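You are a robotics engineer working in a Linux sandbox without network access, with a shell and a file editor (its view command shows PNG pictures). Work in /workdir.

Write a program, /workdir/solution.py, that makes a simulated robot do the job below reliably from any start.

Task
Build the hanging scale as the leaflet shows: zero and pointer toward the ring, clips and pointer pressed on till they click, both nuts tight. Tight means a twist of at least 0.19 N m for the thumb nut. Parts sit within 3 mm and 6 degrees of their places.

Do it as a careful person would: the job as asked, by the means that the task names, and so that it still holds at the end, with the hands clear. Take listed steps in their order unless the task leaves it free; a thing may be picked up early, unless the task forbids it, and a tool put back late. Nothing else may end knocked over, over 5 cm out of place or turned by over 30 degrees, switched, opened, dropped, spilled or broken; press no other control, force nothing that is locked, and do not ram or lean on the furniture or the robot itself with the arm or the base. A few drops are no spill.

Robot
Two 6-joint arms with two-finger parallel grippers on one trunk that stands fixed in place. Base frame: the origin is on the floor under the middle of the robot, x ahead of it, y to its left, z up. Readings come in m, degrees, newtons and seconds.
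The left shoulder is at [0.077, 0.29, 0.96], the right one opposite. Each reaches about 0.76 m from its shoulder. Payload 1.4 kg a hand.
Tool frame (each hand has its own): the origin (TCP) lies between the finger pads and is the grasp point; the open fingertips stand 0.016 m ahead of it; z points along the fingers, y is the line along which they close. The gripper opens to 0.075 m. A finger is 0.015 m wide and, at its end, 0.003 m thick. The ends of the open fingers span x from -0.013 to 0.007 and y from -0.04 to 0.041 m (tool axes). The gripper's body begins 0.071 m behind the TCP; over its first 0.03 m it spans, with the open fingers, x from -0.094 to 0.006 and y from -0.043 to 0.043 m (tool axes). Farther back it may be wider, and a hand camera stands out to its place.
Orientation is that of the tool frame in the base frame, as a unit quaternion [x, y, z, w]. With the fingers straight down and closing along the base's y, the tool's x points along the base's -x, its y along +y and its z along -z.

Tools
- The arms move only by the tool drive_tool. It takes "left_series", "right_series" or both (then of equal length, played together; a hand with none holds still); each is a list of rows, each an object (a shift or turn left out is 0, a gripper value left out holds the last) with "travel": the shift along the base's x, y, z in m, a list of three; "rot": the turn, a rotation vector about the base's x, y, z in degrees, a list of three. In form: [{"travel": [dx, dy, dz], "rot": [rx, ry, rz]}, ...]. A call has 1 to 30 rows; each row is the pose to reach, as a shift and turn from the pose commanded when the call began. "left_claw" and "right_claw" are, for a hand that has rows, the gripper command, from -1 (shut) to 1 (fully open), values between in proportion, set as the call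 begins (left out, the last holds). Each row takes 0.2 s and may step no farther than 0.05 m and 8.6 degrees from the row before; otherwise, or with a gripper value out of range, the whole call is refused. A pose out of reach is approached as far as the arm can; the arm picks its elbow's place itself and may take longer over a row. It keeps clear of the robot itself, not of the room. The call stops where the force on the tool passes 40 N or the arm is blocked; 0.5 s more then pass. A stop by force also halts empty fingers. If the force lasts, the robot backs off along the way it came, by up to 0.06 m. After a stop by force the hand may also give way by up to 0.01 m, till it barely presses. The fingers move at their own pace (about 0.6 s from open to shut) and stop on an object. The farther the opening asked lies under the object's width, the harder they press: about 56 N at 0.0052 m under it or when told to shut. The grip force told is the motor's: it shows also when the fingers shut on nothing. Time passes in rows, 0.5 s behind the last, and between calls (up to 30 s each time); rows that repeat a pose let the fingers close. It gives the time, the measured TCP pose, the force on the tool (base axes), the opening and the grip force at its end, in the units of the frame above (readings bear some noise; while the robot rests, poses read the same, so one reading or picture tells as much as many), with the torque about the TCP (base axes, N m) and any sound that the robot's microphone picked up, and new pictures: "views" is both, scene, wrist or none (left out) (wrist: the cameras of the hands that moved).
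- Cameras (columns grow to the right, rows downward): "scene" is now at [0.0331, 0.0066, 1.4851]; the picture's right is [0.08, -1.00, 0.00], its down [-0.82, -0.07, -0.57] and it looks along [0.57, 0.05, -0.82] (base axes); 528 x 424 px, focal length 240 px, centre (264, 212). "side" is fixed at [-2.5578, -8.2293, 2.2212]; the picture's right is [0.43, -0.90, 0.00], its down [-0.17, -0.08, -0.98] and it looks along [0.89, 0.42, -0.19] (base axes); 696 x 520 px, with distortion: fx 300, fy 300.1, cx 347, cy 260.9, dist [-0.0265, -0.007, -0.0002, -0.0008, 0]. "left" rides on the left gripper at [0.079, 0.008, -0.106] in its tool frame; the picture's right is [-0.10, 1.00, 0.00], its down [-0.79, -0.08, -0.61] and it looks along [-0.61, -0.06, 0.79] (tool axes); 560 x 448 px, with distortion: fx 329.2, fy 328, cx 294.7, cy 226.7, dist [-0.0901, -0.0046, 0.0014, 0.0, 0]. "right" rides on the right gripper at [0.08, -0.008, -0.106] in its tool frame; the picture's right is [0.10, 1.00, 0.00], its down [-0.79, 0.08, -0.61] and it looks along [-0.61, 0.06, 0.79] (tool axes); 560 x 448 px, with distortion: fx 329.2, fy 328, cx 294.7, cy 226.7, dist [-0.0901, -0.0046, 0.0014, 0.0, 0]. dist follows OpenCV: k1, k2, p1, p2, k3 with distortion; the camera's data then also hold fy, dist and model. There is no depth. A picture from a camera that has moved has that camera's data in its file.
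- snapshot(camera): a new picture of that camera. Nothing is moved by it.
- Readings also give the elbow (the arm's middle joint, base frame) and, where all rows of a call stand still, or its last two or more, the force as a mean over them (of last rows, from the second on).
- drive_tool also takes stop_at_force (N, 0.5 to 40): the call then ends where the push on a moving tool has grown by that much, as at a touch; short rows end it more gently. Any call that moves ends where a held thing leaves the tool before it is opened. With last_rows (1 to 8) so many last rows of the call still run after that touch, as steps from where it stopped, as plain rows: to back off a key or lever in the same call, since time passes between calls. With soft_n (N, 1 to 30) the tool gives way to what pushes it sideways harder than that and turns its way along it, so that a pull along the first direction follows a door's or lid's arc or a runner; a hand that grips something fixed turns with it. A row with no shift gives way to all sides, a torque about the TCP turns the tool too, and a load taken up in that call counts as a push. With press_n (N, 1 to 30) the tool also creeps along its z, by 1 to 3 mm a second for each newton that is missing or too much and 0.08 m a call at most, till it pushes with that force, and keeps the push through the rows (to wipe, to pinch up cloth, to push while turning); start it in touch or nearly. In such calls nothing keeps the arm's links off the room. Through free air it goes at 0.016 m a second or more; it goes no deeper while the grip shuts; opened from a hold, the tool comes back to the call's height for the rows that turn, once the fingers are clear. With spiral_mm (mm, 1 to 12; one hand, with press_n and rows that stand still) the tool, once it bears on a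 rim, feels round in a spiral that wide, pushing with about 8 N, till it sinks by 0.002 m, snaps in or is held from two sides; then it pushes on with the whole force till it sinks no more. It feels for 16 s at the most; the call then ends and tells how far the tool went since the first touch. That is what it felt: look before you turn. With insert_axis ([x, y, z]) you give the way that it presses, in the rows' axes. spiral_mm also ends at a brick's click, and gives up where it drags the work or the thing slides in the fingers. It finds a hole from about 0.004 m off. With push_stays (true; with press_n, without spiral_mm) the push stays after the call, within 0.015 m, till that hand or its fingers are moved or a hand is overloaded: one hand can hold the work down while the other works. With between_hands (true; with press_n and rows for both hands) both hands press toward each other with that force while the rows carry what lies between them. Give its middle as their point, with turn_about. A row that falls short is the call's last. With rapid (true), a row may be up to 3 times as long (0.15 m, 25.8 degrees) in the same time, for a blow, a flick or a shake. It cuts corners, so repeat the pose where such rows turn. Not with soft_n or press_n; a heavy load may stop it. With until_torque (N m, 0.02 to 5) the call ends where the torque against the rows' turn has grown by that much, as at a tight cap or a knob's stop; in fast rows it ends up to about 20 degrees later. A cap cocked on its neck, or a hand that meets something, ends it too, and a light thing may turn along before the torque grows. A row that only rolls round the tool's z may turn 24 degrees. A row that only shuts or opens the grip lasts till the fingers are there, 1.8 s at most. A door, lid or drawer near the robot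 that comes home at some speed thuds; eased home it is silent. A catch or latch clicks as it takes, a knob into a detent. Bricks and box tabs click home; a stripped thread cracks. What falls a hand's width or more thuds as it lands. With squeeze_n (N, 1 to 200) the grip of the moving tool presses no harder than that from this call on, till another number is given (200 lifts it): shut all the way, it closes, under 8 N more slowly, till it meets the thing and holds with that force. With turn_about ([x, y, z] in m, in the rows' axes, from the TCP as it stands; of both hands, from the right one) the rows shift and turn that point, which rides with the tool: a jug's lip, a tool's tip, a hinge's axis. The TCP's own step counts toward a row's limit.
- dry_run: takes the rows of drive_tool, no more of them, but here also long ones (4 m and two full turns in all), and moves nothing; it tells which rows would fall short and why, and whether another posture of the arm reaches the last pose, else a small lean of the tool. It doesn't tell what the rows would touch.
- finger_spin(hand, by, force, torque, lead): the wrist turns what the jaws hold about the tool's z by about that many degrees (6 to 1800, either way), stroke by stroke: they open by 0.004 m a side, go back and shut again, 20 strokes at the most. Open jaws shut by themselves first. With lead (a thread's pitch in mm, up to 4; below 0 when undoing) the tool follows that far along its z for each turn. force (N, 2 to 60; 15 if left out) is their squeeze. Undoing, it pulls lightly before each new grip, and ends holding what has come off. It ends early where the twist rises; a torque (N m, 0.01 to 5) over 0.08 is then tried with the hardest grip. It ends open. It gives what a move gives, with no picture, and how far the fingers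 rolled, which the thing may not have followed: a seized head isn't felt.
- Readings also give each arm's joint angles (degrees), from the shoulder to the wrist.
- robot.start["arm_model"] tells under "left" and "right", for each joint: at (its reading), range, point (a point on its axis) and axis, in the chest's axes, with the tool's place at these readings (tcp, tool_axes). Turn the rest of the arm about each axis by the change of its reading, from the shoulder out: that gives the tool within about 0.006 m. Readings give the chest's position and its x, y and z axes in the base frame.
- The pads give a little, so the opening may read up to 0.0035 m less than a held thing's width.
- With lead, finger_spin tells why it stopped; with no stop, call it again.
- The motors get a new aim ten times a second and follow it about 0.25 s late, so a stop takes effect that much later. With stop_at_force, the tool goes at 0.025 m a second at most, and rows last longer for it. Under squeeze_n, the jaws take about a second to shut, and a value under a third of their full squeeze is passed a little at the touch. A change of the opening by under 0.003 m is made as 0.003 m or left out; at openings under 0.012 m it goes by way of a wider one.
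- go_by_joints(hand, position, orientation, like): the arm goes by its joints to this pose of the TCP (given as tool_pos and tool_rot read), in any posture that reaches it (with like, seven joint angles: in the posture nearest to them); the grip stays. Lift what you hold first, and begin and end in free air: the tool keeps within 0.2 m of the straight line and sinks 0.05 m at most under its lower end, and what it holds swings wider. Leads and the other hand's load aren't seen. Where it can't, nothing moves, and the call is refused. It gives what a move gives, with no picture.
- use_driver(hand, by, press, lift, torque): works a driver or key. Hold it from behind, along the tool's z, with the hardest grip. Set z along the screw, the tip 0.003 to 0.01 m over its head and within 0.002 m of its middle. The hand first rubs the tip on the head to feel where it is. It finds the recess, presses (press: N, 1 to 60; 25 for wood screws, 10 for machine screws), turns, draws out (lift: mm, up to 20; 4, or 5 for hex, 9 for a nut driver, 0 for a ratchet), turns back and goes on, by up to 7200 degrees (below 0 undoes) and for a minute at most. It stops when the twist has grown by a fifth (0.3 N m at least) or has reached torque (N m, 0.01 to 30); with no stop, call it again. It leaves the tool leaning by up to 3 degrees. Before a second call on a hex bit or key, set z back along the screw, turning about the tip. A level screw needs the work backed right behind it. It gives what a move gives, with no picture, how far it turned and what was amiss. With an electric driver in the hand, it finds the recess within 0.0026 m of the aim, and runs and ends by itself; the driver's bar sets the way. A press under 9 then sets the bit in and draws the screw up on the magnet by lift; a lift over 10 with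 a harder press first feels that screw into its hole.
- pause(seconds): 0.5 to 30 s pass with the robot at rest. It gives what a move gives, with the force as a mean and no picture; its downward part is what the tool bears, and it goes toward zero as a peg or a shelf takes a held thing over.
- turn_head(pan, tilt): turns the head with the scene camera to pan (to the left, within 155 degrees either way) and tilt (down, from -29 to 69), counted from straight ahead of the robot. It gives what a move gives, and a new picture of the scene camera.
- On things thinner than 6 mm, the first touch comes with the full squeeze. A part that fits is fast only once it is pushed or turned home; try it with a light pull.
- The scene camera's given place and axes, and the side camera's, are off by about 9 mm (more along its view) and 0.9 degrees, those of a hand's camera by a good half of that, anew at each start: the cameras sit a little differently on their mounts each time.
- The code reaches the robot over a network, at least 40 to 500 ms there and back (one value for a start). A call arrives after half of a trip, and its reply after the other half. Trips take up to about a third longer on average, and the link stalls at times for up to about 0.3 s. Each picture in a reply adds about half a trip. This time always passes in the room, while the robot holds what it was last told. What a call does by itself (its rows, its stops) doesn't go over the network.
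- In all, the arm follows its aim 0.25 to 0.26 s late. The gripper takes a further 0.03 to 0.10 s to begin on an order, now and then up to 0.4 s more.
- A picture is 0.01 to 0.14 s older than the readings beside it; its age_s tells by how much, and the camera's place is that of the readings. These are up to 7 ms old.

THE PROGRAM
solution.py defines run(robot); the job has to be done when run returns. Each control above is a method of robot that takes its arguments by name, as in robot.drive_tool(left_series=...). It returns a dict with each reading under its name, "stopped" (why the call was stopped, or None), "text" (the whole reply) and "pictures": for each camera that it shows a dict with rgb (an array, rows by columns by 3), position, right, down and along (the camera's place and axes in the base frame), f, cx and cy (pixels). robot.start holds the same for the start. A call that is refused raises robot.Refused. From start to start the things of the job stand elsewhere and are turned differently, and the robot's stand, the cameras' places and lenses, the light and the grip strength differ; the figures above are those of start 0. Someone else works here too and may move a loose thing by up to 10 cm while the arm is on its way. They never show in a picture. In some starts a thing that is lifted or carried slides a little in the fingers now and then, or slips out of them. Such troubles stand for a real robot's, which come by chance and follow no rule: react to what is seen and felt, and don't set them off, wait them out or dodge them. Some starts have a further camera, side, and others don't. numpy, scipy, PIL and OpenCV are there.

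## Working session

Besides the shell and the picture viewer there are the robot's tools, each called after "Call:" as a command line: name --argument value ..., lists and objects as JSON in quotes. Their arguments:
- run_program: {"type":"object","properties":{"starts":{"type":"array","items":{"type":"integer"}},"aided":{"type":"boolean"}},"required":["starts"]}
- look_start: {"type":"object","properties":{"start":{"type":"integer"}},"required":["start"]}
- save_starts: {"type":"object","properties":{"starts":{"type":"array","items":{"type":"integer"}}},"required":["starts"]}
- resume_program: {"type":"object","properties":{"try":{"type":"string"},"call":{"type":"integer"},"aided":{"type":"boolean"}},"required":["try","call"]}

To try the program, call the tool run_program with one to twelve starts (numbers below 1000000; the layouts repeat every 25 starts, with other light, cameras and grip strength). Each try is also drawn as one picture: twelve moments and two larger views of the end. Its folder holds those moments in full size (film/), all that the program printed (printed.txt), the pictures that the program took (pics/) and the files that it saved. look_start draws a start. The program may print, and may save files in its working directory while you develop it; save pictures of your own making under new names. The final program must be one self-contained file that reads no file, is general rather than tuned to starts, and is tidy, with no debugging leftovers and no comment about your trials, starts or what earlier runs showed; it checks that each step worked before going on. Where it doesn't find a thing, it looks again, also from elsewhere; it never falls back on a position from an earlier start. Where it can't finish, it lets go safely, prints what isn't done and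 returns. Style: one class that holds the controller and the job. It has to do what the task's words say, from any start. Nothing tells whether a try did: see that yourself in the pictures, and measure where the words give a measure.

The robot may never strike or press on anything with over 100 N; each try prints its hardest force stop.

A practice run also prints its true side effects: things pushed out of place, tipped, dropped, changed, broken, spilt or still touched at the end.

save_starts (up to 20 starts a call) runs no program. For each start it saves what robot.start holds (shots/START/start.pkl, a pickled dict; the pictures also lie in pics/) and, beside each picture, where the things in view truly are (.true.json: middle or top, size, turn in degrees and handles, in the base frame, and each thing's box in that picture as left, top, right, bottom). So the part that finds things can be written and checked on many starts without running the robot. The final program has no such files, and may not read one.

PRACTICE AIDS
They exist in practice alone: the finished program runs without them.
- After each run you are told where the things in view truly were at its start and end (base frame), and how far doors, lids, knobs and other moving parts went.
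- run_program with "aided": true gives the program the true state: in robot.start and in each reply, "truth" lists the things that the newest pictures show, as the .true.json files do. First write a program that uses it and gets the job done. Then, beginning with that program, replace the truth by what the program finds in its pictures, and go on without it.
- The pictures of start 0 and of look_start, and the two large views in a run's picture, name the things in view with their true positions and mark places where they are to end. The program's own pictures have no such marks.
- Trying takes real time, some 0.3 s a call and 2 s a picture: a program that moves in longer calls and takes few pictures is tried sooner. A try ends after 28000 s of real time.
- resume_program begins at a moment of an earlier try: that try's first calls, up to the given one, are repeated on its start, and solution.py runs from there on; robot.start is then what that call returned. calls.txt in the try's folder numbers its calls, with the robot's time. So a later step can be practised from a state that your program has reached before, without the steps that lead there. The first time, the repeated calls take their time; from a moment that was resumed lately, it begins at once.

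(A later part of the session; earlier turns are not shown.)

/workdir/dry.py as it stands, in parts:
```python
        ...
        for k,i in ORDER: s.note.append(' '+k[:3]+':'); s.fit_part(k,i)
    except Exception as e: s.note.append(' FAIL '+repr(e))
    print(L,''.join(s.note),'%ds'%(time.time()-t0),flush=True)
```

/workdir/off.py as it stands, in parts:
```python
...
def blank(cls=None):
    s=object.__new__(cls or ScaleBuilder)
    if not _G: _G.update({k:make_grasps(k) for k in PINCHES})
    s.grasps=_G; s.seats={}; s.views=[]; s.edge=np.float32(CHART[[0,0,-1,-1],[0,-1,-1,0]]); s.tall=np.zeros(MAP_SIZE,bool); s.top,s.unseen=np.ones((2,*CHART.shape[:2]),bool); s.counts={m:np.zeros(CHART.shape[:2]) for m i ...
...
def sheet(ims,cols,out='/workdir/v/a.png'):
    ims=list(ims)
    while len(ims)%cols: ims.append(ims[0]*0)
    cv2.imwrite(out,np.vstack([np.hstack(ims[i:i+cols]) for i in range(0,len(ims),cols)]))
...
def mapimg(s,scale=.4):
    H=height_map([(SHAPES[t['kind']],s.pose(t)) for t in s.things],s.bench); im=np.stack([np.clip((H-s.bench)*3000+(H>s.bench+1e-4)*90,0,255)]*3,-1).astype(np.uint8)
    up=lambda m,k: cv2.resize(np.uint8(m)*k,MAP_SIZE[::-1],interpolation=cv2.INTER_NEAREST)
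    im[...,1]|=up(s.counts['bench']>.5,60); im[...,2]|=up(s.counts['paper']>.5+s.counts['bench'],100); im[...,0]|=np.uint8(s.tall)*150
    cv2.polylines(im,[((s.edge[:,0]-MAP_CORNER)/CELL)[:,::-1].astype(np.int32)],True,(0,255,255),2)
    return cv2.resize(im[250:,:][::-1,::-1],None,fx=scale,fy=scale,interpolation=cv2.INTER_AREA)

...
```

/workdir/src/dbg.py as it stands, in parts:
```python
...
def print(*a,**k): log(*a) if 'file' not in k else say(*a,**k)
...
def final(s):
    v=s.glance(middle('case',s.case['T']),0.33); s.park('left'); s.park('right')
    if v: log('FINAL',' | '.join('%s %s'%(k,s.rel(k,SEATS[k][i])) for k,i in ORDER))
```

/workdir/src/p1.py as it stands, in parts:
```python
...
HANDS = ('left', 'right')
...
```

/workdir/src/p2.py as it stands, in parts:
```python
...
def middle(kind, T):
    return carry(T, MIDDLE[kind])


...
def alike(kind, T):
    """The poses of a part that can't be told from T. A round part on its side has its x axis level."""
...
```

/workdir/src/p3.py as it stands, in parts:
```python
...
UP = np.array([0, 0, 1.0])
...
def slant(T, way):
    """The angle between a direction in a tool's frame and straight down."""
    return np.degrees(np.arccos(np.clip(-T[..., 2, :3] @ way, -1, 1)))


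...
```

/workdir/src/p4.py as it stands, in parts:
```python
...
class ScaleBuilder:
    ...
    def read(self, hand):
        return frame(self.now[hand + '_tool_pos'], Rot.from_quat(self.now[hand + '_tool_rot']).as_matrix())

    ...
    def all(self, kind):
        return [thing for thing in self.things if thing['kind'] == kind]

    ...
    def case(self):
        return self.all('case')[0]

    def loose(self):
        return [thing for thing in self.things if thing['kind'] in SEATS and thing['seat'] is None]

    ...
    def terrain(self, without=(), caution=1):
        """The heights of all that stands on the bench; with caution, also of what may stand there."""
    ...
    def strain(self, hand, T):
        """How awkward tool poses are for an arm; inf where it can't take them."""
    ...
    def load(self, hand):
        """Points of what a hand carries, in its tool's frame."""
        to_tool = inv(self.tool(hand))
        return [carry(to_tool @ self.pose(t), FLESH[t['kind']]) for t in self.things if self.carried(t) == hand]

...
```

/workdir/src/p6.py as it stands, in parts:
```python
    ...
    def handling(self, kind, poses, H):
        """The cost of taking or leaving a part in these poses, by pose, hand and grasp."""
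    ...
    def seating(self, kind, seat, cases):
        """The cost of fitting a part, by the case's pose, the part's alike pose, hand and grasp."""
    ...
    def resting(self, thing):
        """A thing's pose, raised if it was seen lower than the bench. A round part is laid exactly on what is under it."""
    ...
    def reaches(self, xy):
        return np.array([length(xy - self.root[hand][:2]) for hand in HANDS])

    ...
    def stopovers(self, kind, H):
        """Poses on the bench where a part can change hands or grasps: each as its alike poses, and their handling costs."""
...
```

```bash
cd /workdir && cat off.py && sed -n 1,75p src/p4.py
```

```text
import os,glob,json,sys
_cwd=os.getcwd()
exec(''.join(open(f).read() for f in sorted(glob.glob('/workdir/src/p*.py')))+open('/workdir/src/dbg.py').read().replace("open('log.txt', 'w')","sys.stdout"))
def unpack(v):
    v=dict(v); rgb=cv2.imdecode(v['rgb'],-1); R=v['read']
    w=make_view(dict(f=v['K'][0,0],fy=v['K'][1,1],cx=v['K'][0,2],cy=v['K'][1,2],dist=v['dist'],rgb=rgb,position=R[:3,3],right=R[:3,0],down=R[:3,1],along=R[:3,2]))
    return dict(v,**w,fingers=v['hand'] and finger_solids(v['hand'],v['opening']))
_G={}
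def blank(cls=None):
    s=object.__new__(cls or ScaleBuilder)
    if not _G: _G.update({k:make_grasps(k) for k in PINCHES})
    s.grasps=_G; s.seats={}; s.views=[]; s.edge=np.float32(CHART[[0,0,-1,-1],[0,-1,-1,0]]); s.tall=np.zeros(MAP_SIZE,bool); s.top,s.unseen=np.ones((2,*CHART.shape[:2]),bool); s.counts={m:np.zeros(CHART.shape[:2]) for m in('bench','wood','paper')}; return s
def survey(run,views=True):
    d=pickle.load(open(f'/workdir/runs/{run}/survey.pkl','rb')); s=blank(); s.__dict__.update(d['state'])
    if 'given_root' not in d['state']:
        s.given_root=dict(s.root)
        if s.sightings: s.calibrate(); s.calibrate()
    if views: s.views=[dict(unpack(v),n=i) for i,v in enumerate(d['views'])]
    return s
def truth(start):
    out=[]
    for f in glob.glob(f'/workdir/shots/{start%25}/pics/*.true.json')+glob.glob(f'/workdir/extra/{start%25}.json'):
        d=json.load(open(f))
        for t in d['things'] if isinstance(d,dict) else d:
            if not any(u['name']==t['name'] and u['centre']==t['centre'] for u in out): out.append(t)
    return out
def draw(s,v,items,scale=1,gamma=1.4,centre=None,half=None,size=None):
    """items: (kind or solids, world pose)"""
    im=(255*(v['rgb'][...,::-1]/255.)**(1/gamma)).astype(np.uint8); Ci=inv(v['camera'] if 'camera' in v else s.camera(v)); pts=[]
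    items=[(SHAPES[k] if isinstance(k,str) else k,Ci@T) for k,T in items]
    for k,(solids,T) in enumerate(items):
        e=edges(v,solids,T,[it for j,it in enumerate(items) if j!=k]+[(v['fingers'],inv(s.mount[v['hand']]))],2.)
        pts.append(project(v,carry(T,e['P'])) if e else np.zeros((0,2)))
    x0=y0=0
    if size:
        if centre is None:
            p=pts[0] if len(pts[0]) else np.array([[0,0],[560,448]]); centre=(p.max(0)+p.min(0))/2; half=half or int((p.max(0)-p.min(0)).max()/2+15)
        x0,y0=int(centre[0])-half,int(centre[1])-half
        im=cv2.copyMakeBorder(im,400,400,400,400,0)[y0+400:y0+400+2*half,x0+400:x0+400+2*half]; scale=size/(2*half)
        im=cv2.resize(im,(size,size),interpolation=cv2.INTER_CUBIC)
    else: im=cv2.resize(im,None,fx=scale,fy=scale,interpolation=cv2.INTER_CUBIC if scale>=1 else cv2.INTER_AREA)
    for k,uv in enumerate(pts):
        for u in ((uv-(x0,y0)+0.5)*scale-0.5).round().astype(int):
            if 0<=u[0]<im.shape[1] and 0<=u[1]<im.shape[0]: im[u[1],u[0]]=[(0,255,255),(255,0,255),(0,0,255),(255,255,0)][min(k,1+k%3)]
    return im[::-1,::-1].copy()
def sheet(ims,cols,out='/workdir/v/a.png'):
    ims=list(ims)
    while len(ims)%cols: ims.append(ims[0]*0)
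    cv2.imwrite(out,np.vstack([np.hstack(ims[i:i+cols]) for i in range(0,len(ims),cols)]))
def ortho(s,v,z,x0,x1,y0,y1,res,T=np.eye(4)):
    xs=np.arange(x1,x0,-res); ys=np.arange(y1,y0,-res); X,Y=np.meshgrid(xs,ys,indexing='ij')
    p=carry(inv(s.camera(v))@T,np.stack([X,Y,0*X+z],-1)); im=sample(v['rgb'],project(v,p))*inside(v,p,0)[...,None]
    im=(255*(im[...,::-1]/255.)**(1/1.4)).astype(np.uint8).copy(); return im
def gridlines(im,x0,x1,y0,y1,res,step):
    for x in np.arange(np.ceil(x0/step)*step,x1,step):
        i=int(round((x1-x)/res)); im[min(i,len(im)-1),::3]=255; cv2.putText(im,'%d'%round(x*1e3),(0,i),0,.35,(0,255,255))
    for y in np.arange(np.ceil(y0/step)*step,y1,step):
        j=int(round((y1-y)/res)); im[::3,min(j,im.shape[1]-1)]=255; cv2.putText(im,'%d'%round(y*1e3),(j,10),0,.35,(0,255,255))
    return im
def mapimg(s,scale=.4):
    H=height_map([(SHAPES[t['kind']],s.pose(t)) for t in s.things],s.bench); im=np.stack([np.clip((H-s.bench)*3000+(H>s.bench+1e-4)*90,0,255)]*3,-1).astype(np.uint8)
    up=lambda m,k: cv2.resize(np.uint8(m)*k,MAP_SIZE[::-1],interpolation=cv2.INTER_NEAREST)
    im[...,1]|=up(s.counts['bench']>.5,60); im[...,2]|=up(s.counts['paper']>.5+s.counts['bench'],100); im[...,0]|=np.uint8(s.tall)*150
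    cv2.polylines(im,[((s.edge[:,0]-MAP_CORNER)/CELL)[:,::-1].astype(np.int32)],True,(0,255,255),2)
    return cv2.resize(im[250:,:][::-1,::-1],None,fx=scale,fy=scale,interpolation=cv2.INTER_AREA)

EXTRA={4:(.70,.04),7:(.569,.222),18:(.65,.235)}
def synth(start):
    """planner state from the truth"""
    s=survey('016_start0',False); TT=truth(start); s.things=[]; s.bench=.74
    for h in HANDS: s.root[h]=s.given_root[h]; s.offsets[h]=np.zeros(6)
    pin=[t for t in TT if t['name']=='brass pinion'][0]['centre']; C=frame((pin[0]+.105,pin[1]-.195,.758))@turn('z',-90)
    s.add('case',C); s.add('cradle',raised(C,-.018)); s.add('board',frame((-.135,.303,-.018))@C); s.home=C
    for t in TT:
        k=NAMES.get(t['name'])
        if k and k!='case':
            T=true_pose(t)
            if k=='nut' and t['centre'][2]<.763: T=frame(t['centre'])@turn('z',t['yaw']-90)@turn('x',90)@frame((0,0,-.0165))
            if k not in('bridge','nut','pinion') and T[2,3]<.744: T[2,3]=.74
            s.add(k,T)
    if start%25 in EXTRA and len(s.all('clip'))<2: s.add('clip',frame((*EXTRA[start%25],.74)))
    s.top=(CHART[...,0]>C[0,3]-.245)&(CHART[...,0]<C[0,3]+.55)&(np.abs(CHART[...,1]-C[1,3])<.72)
    X,Y=np.meshgrid(np.arange(MAP_SIZE[0])*CELL+MAP_CORNER[0],np.arange(MAP_SIZE[1])*CELL+MAP_CORNER[1],indexing='ij')
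    s.tall=(X>C[0,3]+.24)&(np.abs(Y-C[1,3]+.05)<.2); s.edge=cv2.convexHull(np.float32(CHART[s.top])); s.counts={'bench':s.top*1.,'wood':s.top*0.,'paper':s.top*0.}
    return s

# ---------------------------------------------------------------- the robot and its job

SIGHT = np.array([-np.sin(19 * DEG), 0, np.cos(19 * DEG)])  # from a hand's camera, clear of the fingertips
LOOKS = np.array([turn('z', way) @ turn('y', -pitch) @ DOWN @ turn('z', roll)
                  for way in range(-90, 91, 15) for pitch in range(-20, 51, 10) for roll in (-50, -25, 0, 25, 50)])
PRODS = np.array([turn('z', way) @ turn('y', -pitch) @ DOWN @ turn('z', roll) for way in range(-45, 46, 15)
                  for pitch in (0, 15, 30, 40, 47, 52, 56, 60) for roll in range(-90, 91, 30)])
STIFFNESS = np.array([255, 255, 255, 14, 14, 10])  # of the joints, in N m a radian
JOINT_DOUBT = np.array([0.6, 0.6, 0.6, 3.5, 2, 3]) * DEG
CHAIN = np.eye(6) + np.pad(np.tril(np.ones((3, 3)), -1), (1, 2))  # a link's pitch takes in the errors of those before it
AHEAD = frame((0.33, 0, 0.05)) @ DOWN  # from an arm's root: about here its readings tell the tool's place best
SHUT, SPARE = 4 * MM, 11 * MM  # the opening for looking, and how much wider than a part the fingers come down
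GAZE = unit(np.array([-0.079, 0, 0.116]))  # from a hand's camera to its fingertips
SPINS = frame(0.019 * UP) @ turn('z', np.arange(0, -360, -7.5)) @ DOWN @ frame(-TIP)  # tool poses on a nut, clockwise
STROKES = (16, 12, 8, 6)  # how many of them a stroke may go through
PITCH, THREAD = 1 * MM, 5.8 * MM
SNUG, TIGHT = 0.2, 0.32  # N m; a nut needs 0.19
SKEW = {'hook bar': 1.3, 'hanger': 1.3, 'dial': 2.5, 'pointer': 2.5}  # degrees past which a part is turned true again
ASKEW = 25 * DEG  # a part that is turned farther than this from what was planned is planned for anew
NUDGES = frame(np.array([(0, 0, 0)] * 3 + [(1, 0, 0), (-0.5, 0.9, 0), (-0.5, -0.9, 0), (0, 0, 0), (0, 0, 0)]) * MM)
STOPOVER, CLEARING = 4, 3  # the costs of putting a part down on the way, and of moving one out of the way
CHART = MAP_CORNER + CELL * np.stack(np.meshgrid(*[np.arange(1.5, n, 4) for n in MAP_SIZE], indexing='ij'), -1)


class Mishap(Exception):
    """A step went wrong in a way that another try may mend."""


class ScaleBuilder:
    def __init__(self, robot):
        self.robot, self.now, self.heard = robot, robot.start, ''
        self.given_root, self.root, self.given_mount, self.mount, self.finger_fit, self.offsets = {}, {}, {}, {}, {}, {}
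        for hand in HANDS:
            joints = robot.start['arm_model'][hand]['point']
            self.root[hand] = self.given_root[hand] = np.array([*joints[0][:2], joints[1][2]]) + robot.start['chest position']
            self.mount[hand] = self.given_mount[hand] = inv(self.read(hand)) @ make_view(robot.start['pictures'][hand])['read']
            self.offsets[hand] = np.zeros(6)
        self.bench = 0.74  # a bench's usual height, till it is measured
        self.things, self.marks, self.sightings, self.views, self.site = [], [], [], [], None
        self.edge, self.tall, self.home = np.float32(CHART[[0, 0, -1, -1], [0, -1, -1, 0]]), np.zeros(MAP_SIZE, bool), None
        self.top, self.unseen = np.ones((2, *CHART.shape[:2]), bool)
        self.counts = {material: np.zeros(CHART.shape[:2]) for material in ('bench', 'wood', 'paper')}
        self.grasps, self.seats = {kind: make_grasps(kind) for kind in PINCHES}, {}

    # ------------------------------------------------------------ where things are

    def read(self, hand):
        return frame(self.now[hand + '_tool_pos'], Rot.from_quat(self.now[hand + '_tool_rot']).as_matrix())

    def opening(self, hand):
        return self.now[hand + '_grip_width']

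    def angles(self, hand, reading):
        return arm_angles(self.given_root[hand], reading)[0]

    def corrected(self, hand, reading):
        return arm_pose(self.root[hand], self.angles(hand, reading) + self.offsets[hand])

    def as_read(self, hand, T):
        return arm_pose(self.given_root[hand], arm_angles(self.root[hand], T)[0] - self.offsets[hand])

    def tool(self, hand):
        return self.corrected(hand, self.read(hand))

    def add(self, kind, T):
        self.things.append(dict(kind=kind, T=T, hand=None, hold=None, seat=None, misses=0, drawn=[]))
        return self.things[-1]

    def all(self, kind):
        return [thing for thing in self.things if thing['kind'] == kind]

    @property
    def case(self):
        return self.all('case')[0]
```

```bash
cd /workdir && (python dry.py 3 4 9 > o1.txt 2>&1 & python dry.py 12 22 18 > o2.txt 2>&1; wait); cat o1.txt o2.txt; grep -n "PINCHES = " -A22 src/p2.py; grep -n "def rests" -A16 src/p2.py; grep -n "def strain" -A22 src/p4.py
```

```text
3 r15>r37>[462 -251 -75] hoo:D149/40D120/29r15=14,341 han:r0=0,443 spr:r0=0,432 spr:l22>r0=0,441 pin:l22>r0=0,392 bri:l22>r0=0,400 cli:l15>r0=0,391 cli:l45>r0=0,437 dia:r45>r15=14,380 poi:r7=7,448 cov:D119/29D29/15D29/15D29/15D29/14D29/15D30/15D30/15D29/14D29/15D30/30D29/30 FAIL RuntimeError('the cover could not be picked up') 56s
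4 r15>r30>[414 -299 -135] hoo:D149/40r22>r0=0,341 han:r7=7,450 spr:r0=0,396 spr:r0=0,352 pin:l15>r0=0,348 bri:l22>r0=0,374 cli:r0=0,383 cli: FAIL RuntimeError('the clip is out of reach') 12s
9 r0>r30>[390 -11 -149] hoo:D120/30r15=14,429 han:r0=0,421 spr:r0=0,449 spr: FAIL RuntimeError('the spring is out of reach') 9s
12 r7>l7>l7>l22>[390 12 -149] hoo:D150/40r22>r7=7,416 han:r0=0,429 spr:r7=7,459 spr:l0=0,457 pin:l0=0,426 bri:l0=0,440 cli:l0=0,441 cli:l15=14,441 dia:r45>r7=7,457 poi:r0=0,440 cov:l22>l7=7,408 nut:l52=37,457 nut: FAIL RuntimeError('the nut is out of reach') 16s
22 r7>l7>l7>[402 -11 -120] hoo:D29/40D30/40D29/40D30/40 FAIL RuntimeError('the hook bar is out of reach') 12s
18 r7>l7>[366 12 -120] hoo:r22>r0=0,413 han:r7=7,447 spr:l0=0,444 spr:r0=0,403 pin:l0=0,410 bri:l0=0,419 cli:l30>l0=0,394 cli: FAIL RuntimeError('the clip is out of reach') 18s
62:PINCHES = {
63-    'case': [(83.5 * np.cos(a * DEG), 83.5 * np.sin(a * DEG), 37, a, 3.7, 12, 0)
64-             for q in range(0, 360, 90) for a in (q + 22, q + 29, q + 62, q + 72)],
65-    'hook bar': BAR + [(12.4, y, 3.5, 0, 7.5, 2.5, np.hypot(y, 12) / 20) for y in (18, 26, 40, 58)]
66-    + [(0, -y, 3.5, 0, 8, 2.5, y / 20) for y in (18, 23, 45)],
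67-    'hanger': BAR + [(0, y, 3.5, 0, 8, 2.5, y / 20) for y in (18, 42)] + [(0, 68, 3.5, a, 37.5, 2.5, 3.5) for a in (-45, 0, 45)],
68-    'spring': [(0, y, 6.5, 0, 13, 4.5, abs(y) / 20) for y in (-22, 0, 22)],
69-    'pinion': [(0, 0, 42, 0, 11.4, 9, 0), (0, 0, 40, 0, 11.4, 4, 1)],
70-    'bridge': [(x, 0, 3.2, 90, 20, 2.2, abs(x) / 25) for x in (-50, -20, 0, 20, 50)],
71-    'clip': [(0, 0, 5.6, 0, 15.2, 4, 0), (0, 0, 6.7, 0, 15.2, 2.5, 0.5), (0, 0, 4.5, 0, 15.2, 2.5, 0.7)],
72-    'dial': [(0, 0, 6.8, a, 26, 3.3, 1.5 * (abs(a - 90) > 45)) for a in np.arange(22.5, 180, 45)],
73-    'pointer': [(0, 0, 6.8, a, 15.6, 3.6, abs(a) / 90) for a in range(-90, 90, 15)],
74-    'cover': [(x, 0, 5, 90, 24.4, 4, 0) for x in (-111, -104, 104, 111)],
75-    'nut': [(0, 0, 27, 0, 25.4, 6, 0)],
76-}
77-# Where else a fingertip can press on a part to draw it nearer.
78-HANDLES = {kind: [(r * np.cos(a), r * np.sin(a), 0) for a in np.radians(np.arange(0, 360, 20))] for kind, r in (('dial', 62), ('cover', 64))}
79-
80-
81-def middle(kind, T):
82-    return carry(T, MIDDLE[kind])
83-
84-
124:def rests(kind, step):
125-    """The ways a part can lie on a level top, with its middle over the origin; headings go by so many degrees."""
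126-    turns = turn('z', np.arange(0, 180 if kind in TWO_WAYS + ('case', 'board') else 360, step))
127-    poses = np.array([*turn('x', [0] if kind == 'pinion' else [0, 180]), *turns @ turn('x', 90)]) if kind in ROUND else turns
128-    poses = poses @ frame(-MIDDLE[kind])
129-    poses[:, 2, 3] -= (poses[:, 2, :3] @ POINTS[kind].T).min(1) + poses[:, 2, 3]
130-    return poses
131-
132-
133-# ---------------------------------------------------------------- finding parts by their colour and outline
134-
135-HUES = {'bench': (0, 0), 'blue': (-0.19, 0.59), 'grey': (0.33, 0.22), 'wood': (0.68, -0.15), 'brass': (0.72, -0.9), 'red': (1.4, 0.1)}
136-GREYS = {'black': (-9, 0.1), 'steel': (-9, 0.9), 'zinc': (0.1, 9), 'paper': (0.2, 9)}  # brightness beside the bench's
137-
138-
139-def coloured(view, material):
140-    """The pixels of a view that may be of a material. Colours are judged against the green of the bench."""
107:    def strain(self, hand, T):
108-        """How awkward tool poses are for an arm; inf where it can't take them."""
109-        q, stretch = arm_angles(self.root[hand], T)
110-        way, upper, fore, pitch, swing, roll = np.moveaxis(np.degrees(q - self.offsets[hand]), -1, 0)
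111-        wrist, roll = np.abs(fore - pitch - 13.8), np.abs(roll)
112-        can = (stretch < 0.513) & (upper - fore > 14) & (upper - fore < 145) & (wrist < 85) & (roll < 115)
113-        ahead = (T[..., 0, :3] @ BULK.T).min(-1) + T[..., 0, 3]  # of the robot's own body
114-        can &= (np.abs(swing) < 75) & (np.abs(way) < 95) & (ahead > 0.183)
115-        excess = (stretch - 0.45) / 0.04, (roll - 95) / 18, (wrist - 72) / 12, (0.25 - stretch) / 0.05, (0.205 - ahead) / 0.015
116-        cost = sum(np.maximum(x, 0) ** 2 for x in excess)
117-        return np.where(can, cost, np.inf)
118-
119-    def within_reach(self, hand, T):
120-        """Poses drawn in toward the shoulder as far as the elbow needs."""
121-        q = arm_angles(self.root[hand], T)[0]
122-        lack = np.maximum(14 * DEG - (q[..., 1] - q[..., 2]), 0) / 2
123-        q[..., 1] += lack
124-        q[..., 2] -= lack
125-        return arm_pose(self.root[hand], q)
126-
127-    def drive(self, hand, path, opening=None, **options):
128-        """Leads the tool through true poses. Tells whether it went on to the end."""
129-        goals = np.array([self.read(hand), *self.as_read(hand, np.array(path))])
```

```bash
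cd /workdir
python - <<'EOF'
s=open('/workdir/dry.py').read()
s=s.replace("except Exception as e: s.note.append(' FAIL '+repr(e))","except Exception as e: s.note.append(' FAIL '+repr(e)); pickle.dump(s.__dict__,open('/workdir/v/dry_%d.pkl'%L,'wb'))")
open('/workdir/dry.py','w').write(s)
EOF
(python dry.py 3 22 > o1.txt 2>&1 & python dry.py 4 9 12 18 > o2.txt 2>&1; wait)
cat > t.py <<'EOF'
exec(open('/workdir/off.py').read())
ims=[]
for L in (3,4,9,12,18,22):
    s=blank(); s.__dict__.update(pickle.load(open('/workdir/v/dry_%d.pkl'%L,'rb')))
    ims.append(mapimg(s,.55)); print(L,[(t['kind'],(middle(t['kind'],t['T'])*1e3).round().astype(int).tolist()) for t in s.loose()][:4], (s.home[:2,3]*1e3).round())
print(ims[0].shape)
sheet(ims,2)
EOF
python t.py
```

```text
3 [('cover', [677, 242, 755]), ('nut', [419, 356, 753]), ('nut', [485, 507, 753])] [625.   0.]
4 [('dial', [656, -489, 745]), ('cover', [739, 328, 755]), ('pointer', [434, -474, 746]), ('nut', [408, 66, 753])] [575.   0.]
9 [('spring', [716, -7, 746]), ('pinion', [470, 195, 778]), ('bridge', [436, 342, 751]), ('dial', [707, -436, 745])] [575.   0.]
12 [('nut', [372, 296, 753])] [575.  50.]
18 [('dial', [622, -237, 745]), ('cover', [692, 594, 755]), ('pointer', [330, -228, 746]), ('nut', [382, 518, 761])] [525. 200.]
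22 [('hanger', [418, -379, 748]), ('hook bar', [707, 204, 748]), ('spring', [407, 198, 746]), ('spring', [378, -228, 747])] [575. 150.]
(358, 698, 3)
```

View /workdir/v/a.png

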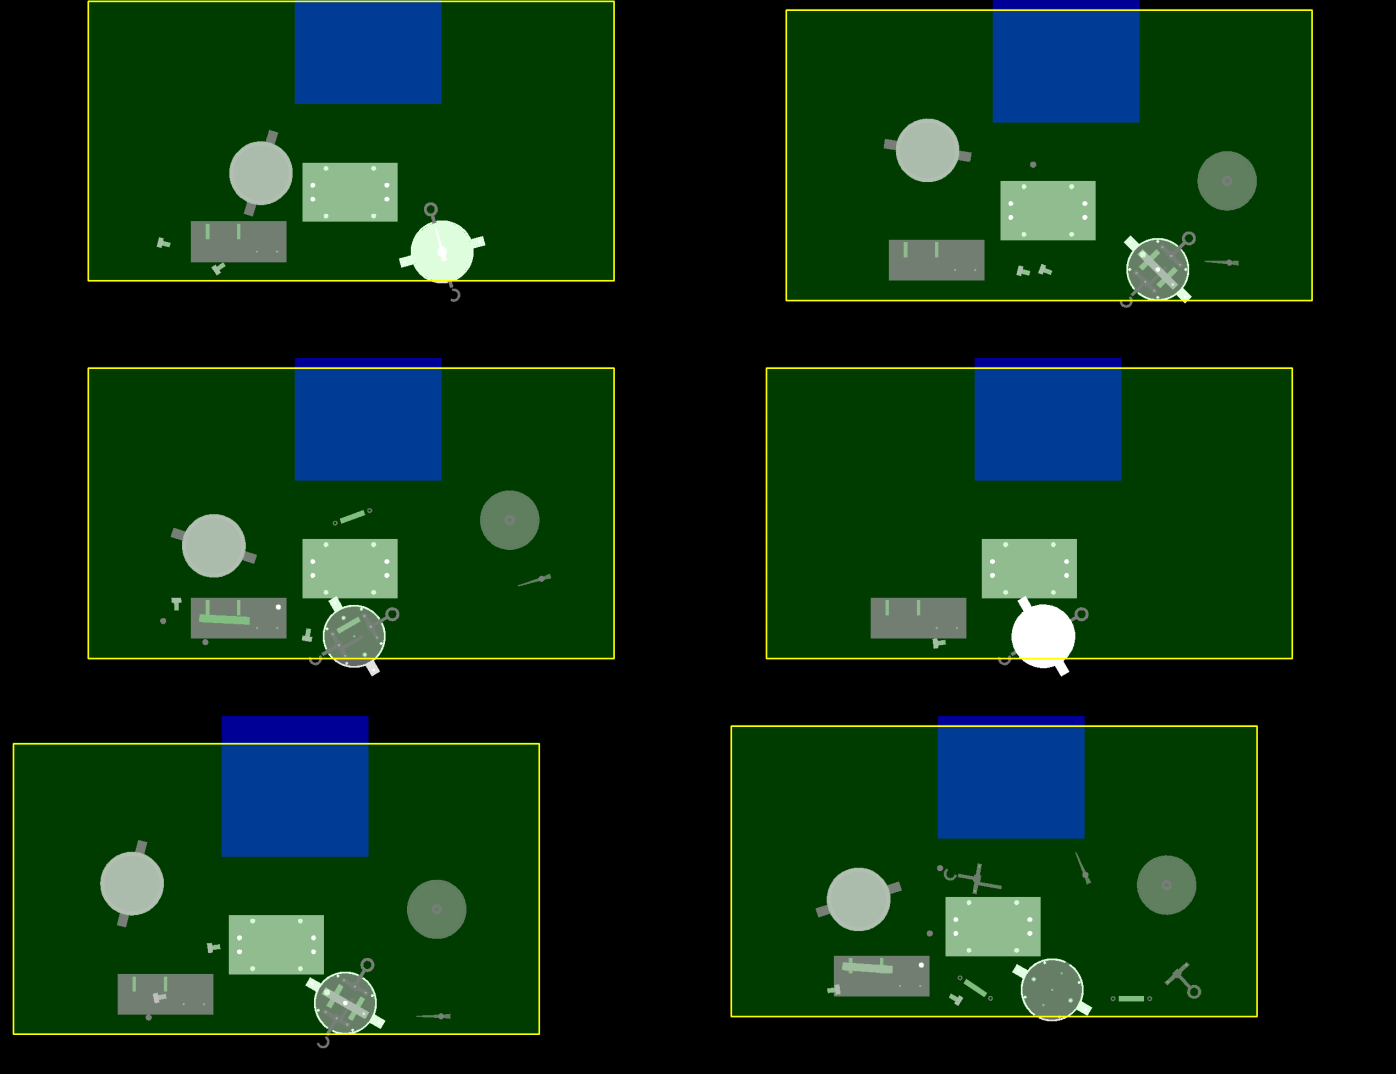

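```bash
cd /workdir && cat > t.py <<'EOF'
exec(open('/workdir/off.py').read())
np.set_printoptions(precision=1,suppress=True,linewidth=150)
for L,kind in ((3,'cover'),(4,'clip'),(9,'spring'),(12,'nut'),(18,'clip'),(22,'hook bar')):
    s=blank(); s.__dict__.update(pickle.load(open('/workdir/v/dry_%d.pkl'%L,'rb')))
    t=[t for t in s.loose() if t['kind']==kind][0]; H=s.terrain([t])
    poses=alike(kind,s.resting(t)); tools=poses[:,None]@s.grasps[kind]['tool']
    first=s.handling(kind,poses,H); final=s.seating(kind,1 if kind in('clip','nut','spring') else 0,s.case['T'][None])[0]
    st=np.stack([s.strain(h,tools) for h in HANDS],1)
    print(L,kind,(middle(kind,t['T'])*1e3).round(),'reach',s.reaches(middle(kind,t['T'])[:2])*1e3,'first',first.min((0,2)),'final',final.min((0,2)),'strain-ok',np.isfinite(st).sum((0,2)),'min tilt',[slant(tools,UP)[np.isfinite(st[:,k])].min(initial=99) for k in (0,1)])
    stops=s.stopovers(kind,H); print('   stops',len(stops),[ (c.min((0,2))).tolist() for _,c in stops if np.isfinite(c.min((0,2))).all()][:3], sum(np.isfinite(c.min((0,2))) for _,c in stops))
EOF
python t.py; sed -n 1,126p src/p3.py | sed -n 40,126p
```

```text
3 cover [677. 242. 755.] reach [619.5 821.3] first [ 0. inf] final [inf  0.] strain-ok [10  0] min tilt [np.float64(7.500000000000012), np.float64(99.0)]
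   stops 20 [] [ 1 16]
4 clip [700.  40. 746.] reach [690.7 724.6] first [inf inf] final [inf  0.] strain-ok [132  64] min tilt [np.float64(52.500000000000014), np.float64(59.99999999999999)]
   stops 196 [[0.0, 0.0], [0.4641937017440796, 0.0], [0.0, 0.0]] [135 138]
9 spring [716.  -7. 746.] reach [724.2 718.3] first [inf inf] final [1.9 1.5] strain-ok [0 0] min tilt [np.float64(99.0), np.float64(99.0)]
   stops 84 [[4.06577205657959, 0.0], [2.9743812084198, 0.0], [4.1759161949157715, 0.0]] [32 55]
12 nut [372. 296. 753.] reach [311.9 672.6] first [inf inf] final [0. 0.] strain-ok [33  7] min tilt [np.float64(1.4787793334710982e-06), np.float64(60.000000000000036)]
   stops 196 [[0.6330828070640564, 0.0], [1.7228964567184448, 0.0], [0.0, 0.6421576738357544]] [ 96 115]
18 clip [327. 549. 746.] reach [364.9 889.9] first [inf inf] final [0. 0.] strain-ok [549   0] min tilt [np.float64(0.0), np.float64(99.0)]
   stops 196 [[0.0, 0.5016472935676575], [0.7786709666252136, 0.0], [0.5943409204483032, 0.8594707250595093]] [120 128]
22 hook bar [707. 204. 748.] reach [654.3 820.2] first [inf inf] final [1.  0.5] strain-ok [0 0] min tilt [np.float64(99.0), np.float64(99.0)]
   stops 120 [] [34 86]


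def slant(T, way):
    """The angle between a direction in a tool's frame and straight down."""
    return np.degrees(np.arccos(np.clip(-T[..., 2, :3] @ way, -1, 1)))


def finger_solids(hand, opening):
    half, k = opening / MM / 2, 1 if hand == 'left' else -1
    solids = both_sides(lambda k: [
        hull([(x, k * (half + y), z) for z, back, thick in FINGER[i:i + 2] for x in (6.6, back) for y in (0.2, thick)], 'hand')
        for i in range(3)] + [box(-70, 7, k * half, k * (half + 25), -64, -52, 'hand', False)])
    return solids + [box(-40, 8, k * (half + 25), k * (half - 38), -75, -62, 'hand', False),
                     box(-60, 3, -45, 45, -100, -72, 'hand', False)]


def crate(x0, x1, y0, y1, z0, z1, step):
    """Points on the faces of a box."""
    axes = [np.linspace(a, b, int(np.ceil(abs(b - a) / step)) + 1) for a, b in ((x0, x1), (y0, y1), (z0, z1))]
    p = np.stack(np.meshgrid(*axes), -1).reshape(-1, 3)
    return p[(p[:, :2] == (x0, y0)).any(1) | (p[:, :2] == (x1, y1)).any(1) | (z0 != z1) & ((p[:, 2] == z0) | (p[:, 2] == z1))]


def gripper_points(opening):
    """Points on the fingers, and with some margin on the gripper's body, its camera and the wrist."""
    half, parts = opening / MM / 2, []
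    for z in (16, 12, 7, 1, -5, -11, -18, -25, -33, -42, -52):
        back, thick = [np.interp(-z, -FINGER[:, 0], FINGER[:, k]) for k in (1, 2)]
        parts += [crate(back, 6.7, k * half, k * (half + thick), z, z, 5.5 if z > -20 else 8) for k in (1, -1)]
    wide = max(47, half + 29)
    camera = carry(frame((79, 0, -106)) @ turn('y', -37.6), crate(-14, 14, -23, 23, 2, -27, 14))
    parts += [crate(-97, 10, -wide, wide, -54, -100, 16), camera, crate(10, 62, -8, 8, -100, -100, 14), crate(-95, 8, -60, 60, -135, -200, 40)]
    return np.vstack(parts) * MM


# ---------------------------------------------------------------- heights over the bench

CELL, MAP_CORNER, MAP_SIZE = 1.5 * MM, np.array([-0.2, -0.95]), (900, 1270)


def disc(radius):
    return cv2.getStructuringElement(cv2.MORPH_ELLIPSE, (2 * radius + 1,) * 2)


def height_map(bodies, floor):
    H = np.full(MAP_SIZE, floor, np.float32)
    for block in sorted((carry(T, b) for solids, T in bodies for s in solids for b in s['blocks']), key=lambda b: b[:, 2].max()):
        outline = cv2.convexHull(np.rint((block[:, :2] - MAP_CORNER)[:, ::-1] / CELL * 8).astype(np.int32))
        cv2.fillConvexPoly(H, outline, float(max(block[:, 2].max(), floor)), shift=3)
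    return H


def cells(xy):
    ij = ((xy - MAP_CORNER.astype(xy.dtype)) / xy.dtype.type(CELL) + 0.5).astype(np.int32)
    return np.clip(ij[..., 0], 0, MAP_SIZE[0] - 1), np.clip(ij[..., 1], 0, MAP_SIZE[1] - 1)


def clearance(H, poses, points):
    """For each pose, the least height of its points over a height map."""
    out, points = np.empty(len(poses)), np.c_[points, np.ones(len(points))].astype(np.float32)
    for i in range(0, len(poses), 500):
        p = points @ np.swapaxes(poses[i:i + 500, :3], 1, 2).astype(np.float32)
        out[i:i + 500] = (p[..., 2] - H[cells(p[..., :2])]).min(1)
    return out


def make_grasps(kind):
    """The tool poses, in a part's frame, that pinch it without touching it elsewhere; with their widths and costs."""
    pitches = np.arange(-180, 180, 7.5) if kind in ROUND else np.r_[-37.5:46:7.5, 50]
    place = frame((0.5, 0, 0))
    own = height_map([(SHAPES[kind], place)], 0)
    tools, widths, costs = [], [], []
    for x, y, z, line, width, depth, cost in PINCHES[kind]:
        for way in (-90,) if kind in ROUND else (-90, 90):
            G = frame(np.array((x, y, z)) * MM) @ turn('z', line + way) @ turn('y', -pitches) @ DOWN @ frame(UP * depth * MM - TIP)
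            if kind not in ROUND:
                sunk = (z - depth) * MM - (G @ (0.0067, 0, 0.016, 1))[:, 2].clip(max=(G @ (-0.004, 0, 0.016, 1))[:, 2])
                G[:, 2, 3] += np.maximum(sunk, 0) * (z < 10)
            if kind == 'case':
                G = G @ frame((0.004, 0, 0))
            for spare, shift in () if kind in ROUND else ((8, 0),) if kind == 'case' else ((4, -1.5), (4, 1.5), (11, 0)):
                G = G[clearance(own, place @ G, gripper_points((width + spare) * MM) + (shift * MM, 0, 0)) > 0.3 * MM]
            tools.append(G)
            widths += [width * MM] * len(G)
            costs += list(cost + 2.5 * (inv(G)[:, 0, 3] < -0.012) * (kind not in ('case', 'cover')))
    return dict(tool=np.vstack(tools), width=np.array(widths), cost=np.array(costs, float))
```

```bash
cd /workdir && sed -n 1,61p src/p2.py | grep -n "board\|cradle\|nut\|SITE\|BAR\|clip" ; sed -n 84,123p src/p2.py; sed -n 76,106p src/p4.py; grep -n "def on_bench" -A4 src/p5.py; grep -n "def trailed" -A12 src/p*.py | cut -d- -f3- | head -14
```

```text
27:    'clip': [tube(0, 0, 1, 10, 7.8, 'black'), tube(0, 0, 10, 11.8, 6.5, 'black'), tube(0, 0, 0, 1, 7.2, 'black'), hole(0, 0, 0, 3)],
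34:    'nut': [tube(0, 0, 0, 21, 5.7, 'brass'), tube(0, 0, 21, 33, 12.7, 'brass'), hole(0, 0, 0, 3.3)],
35:    'cradle': [box(-129, 129, -80, 80, 0, 18, 'wood')] + both_sides(lambda k: [
37:    'board': [box(-130, 130, -55, 55, 0, 8, 'wood'), box(-4, 4, 8, 48, 8, 17, 'wood'), box(-89, -81, 8, 48, 8, 17, 'wood'),
40:SITE = [tube(0, 0, 0, 50, 105, 'blue'), box(-135, 135, -25, 25, 0, 70, 'blue'), box(-25, 25, -150, 150, 0, 20, 'blue')]
43:KIT = {'board': 1, 'pinion': 1, 'cover': 1, 'dial': 1, 'hook bar': 1, 'hanger': 1, 'bridge': 1, 'spring': 2, 'pointer': 1,
44:       'nut': 2, 'clip': 2}
45:CRADLE, RIM = 18 * MM, 76 * MM  # the heights of the cradle, and of the cover's rim in the case
46:ROUND = ('pinion', 'clip', 'nut')
47:CLICKING = ('clip', 'pointer')
53:    'pinion': [(0, 0, 4)], 'bridge': [(0, 0, 22)], 'clip': [(-58, 0, 28), (58, 0, 28)], 'dial': [(0, 0, 42)],
54:    'pointer': [(0, 0, 58)], 'cover': [(0, 0, 46)], 'nut': [(-106, 0, 61.3), (106, 0, 61.3)]}.items()}
56:GATES = {'hook bar': [17.5], 'hanger': [17.5], 'spring': [15], 'pinion': [24], 'bridge': [57, 35.5], 'clip': [35.5],
57:         'dial': [57], 'pointer': [64], 'cover': [65.5], 'nut': [66]}
61:BAR = [(x, 0, 3.5, 90, 10, 2.5, abs(x) / 20) for x in (-25, -21, -17, 17, 21, 25)]

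def close_range(kind):
    """The distance from which a part shows well."""
    return 0.19 + 0.45 * np.ptp(POINTS[kind], axis=0).max()


def flesh(solids):
    """Points that fill solids, some 7 mm apart."""
    p = np.vstack([(b + u * (b[:, None] - b)).reshape(-1, 3) for s in solids for b in s['blocks']
                   for u in np.linspace(0, 0.5, 2 + int(np.ptp(b, axis=0).max() / 0.016))])
    return p[np.unique(np.rint(p / 0.007), axis=0, return_index=True)[1]]


FLESH = {kind: flesh(SHAPES[kind]) for kind in PINCHES}


def footprint(kind, T):
    """Points that cover a part as seen from above."""
    p = carry(T, FLESH[kind])[:, :2]
    return p[np.unique(np.rint(p / 0.007), axis=0, return_index=True)[1]]


def trailed(kind, T, handle, step):
    """The pose of a part after a point of it is drawn along the bench by a short step."""
    p = carry(T, FLESH[kind]) - handle
    angle = -np.cross(p.mean(0), step)[2] / (p[:, :2] ** 2).sum(1).mean()
    return frame(handle + step) @ turn('z', np.degrees(angle)) @ frame(-handle) @ T


def alike(kind, T):
    """The poses of a part that can't be told from T. A round part on its side has its x axis level."""
    if kind in TWO_WAYS:
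        return T @ turn('z', [0, 180])
    if kind not in ROUND:
        return T[None]
    if abs(T[2, 2]) > 0.94:
        return T @ turn('z', np.arange(0, 360, 15))
    return T @ turn('z', np.degrees(np.arctan2(-T[2, 0], T[2, 1])) + np.array([0, 180]))



    def loose(self):
        return [thing for thing in self.things if thing['kind'] in SEATS and thing['seat'] is None]

    def forget(self, thing):
        self.things = [t for t in self.things if t is not thing]

    def pose(self, thing):
        if thing['hand']:
            return self.tool(thing['hand']) @ thing['hold']
        return thing['T'] if thing['seat'] is None else self.pose(self.case) @ thing['seat']

    def carried(self, thing):
        return thing['hand'] or thing['seat'] is not None and self.case['hand']

    def terrain(self, without=(), caution=1):
        """The heights of all that stands on the bench; with caution, also of what may stand there."""
        standing = [t for t in self.things if not self.carried(t)
                    and not any(t is w or w['kind'] == 'case' and t['seat'] is not None for w in without)]
        unknown = max([0] + [POINTS[kind][:, 2].max() + 0.008 for kind, n in KIT.items() if len(self.all(kind)) < n])
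        H = height_map([(SHAPES[t['kind']], self.pose(t)) for t in standing], self.bench + caution * unknown)
        H[self.tall] = self.bench + caution * 0.25
        return H

    # ------------------------------------------------------------ moving

    def call(self, name, **arguments):
        self.now = getattr(self.robot, name)(**arguments)
        self.heard += ''.join(line for line in self.now['text'].splitlines() if line.startswith('heard'))
        return self.now

4:    def on_bench(self, point, margin):
5-        inward = cv2.pointPolygonTest(self.edge, (float(point[0]), float(point[1])), True)
6-        return inward > margin and not self.tall[cells(point[:2])]
7-
8-    def chart(self, view):
src/p2.py:106:def trailed(kind, T, handle, step):
    """The pose of a part after a point of it is drawn along the bench by a short step."""
    p = carry(T, FLESH[kind]) - handle
    angle = -np.cross(p.mean(0), step)[2] / (p[:, :2] ** 2).sum(1).mean()
    return frame(handle + step) @ turn('z', np.degrees(angle)) @ frame(-handle) @ T


def alike(kind, T):
    """The poses of a part that can't be told from T. A round part on its side has its x axis level."""
    if kind in TWO_WAYS:
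        return T @ turn('z', [0, 180])
    if kind not in ROUND:
        return T[None]
```

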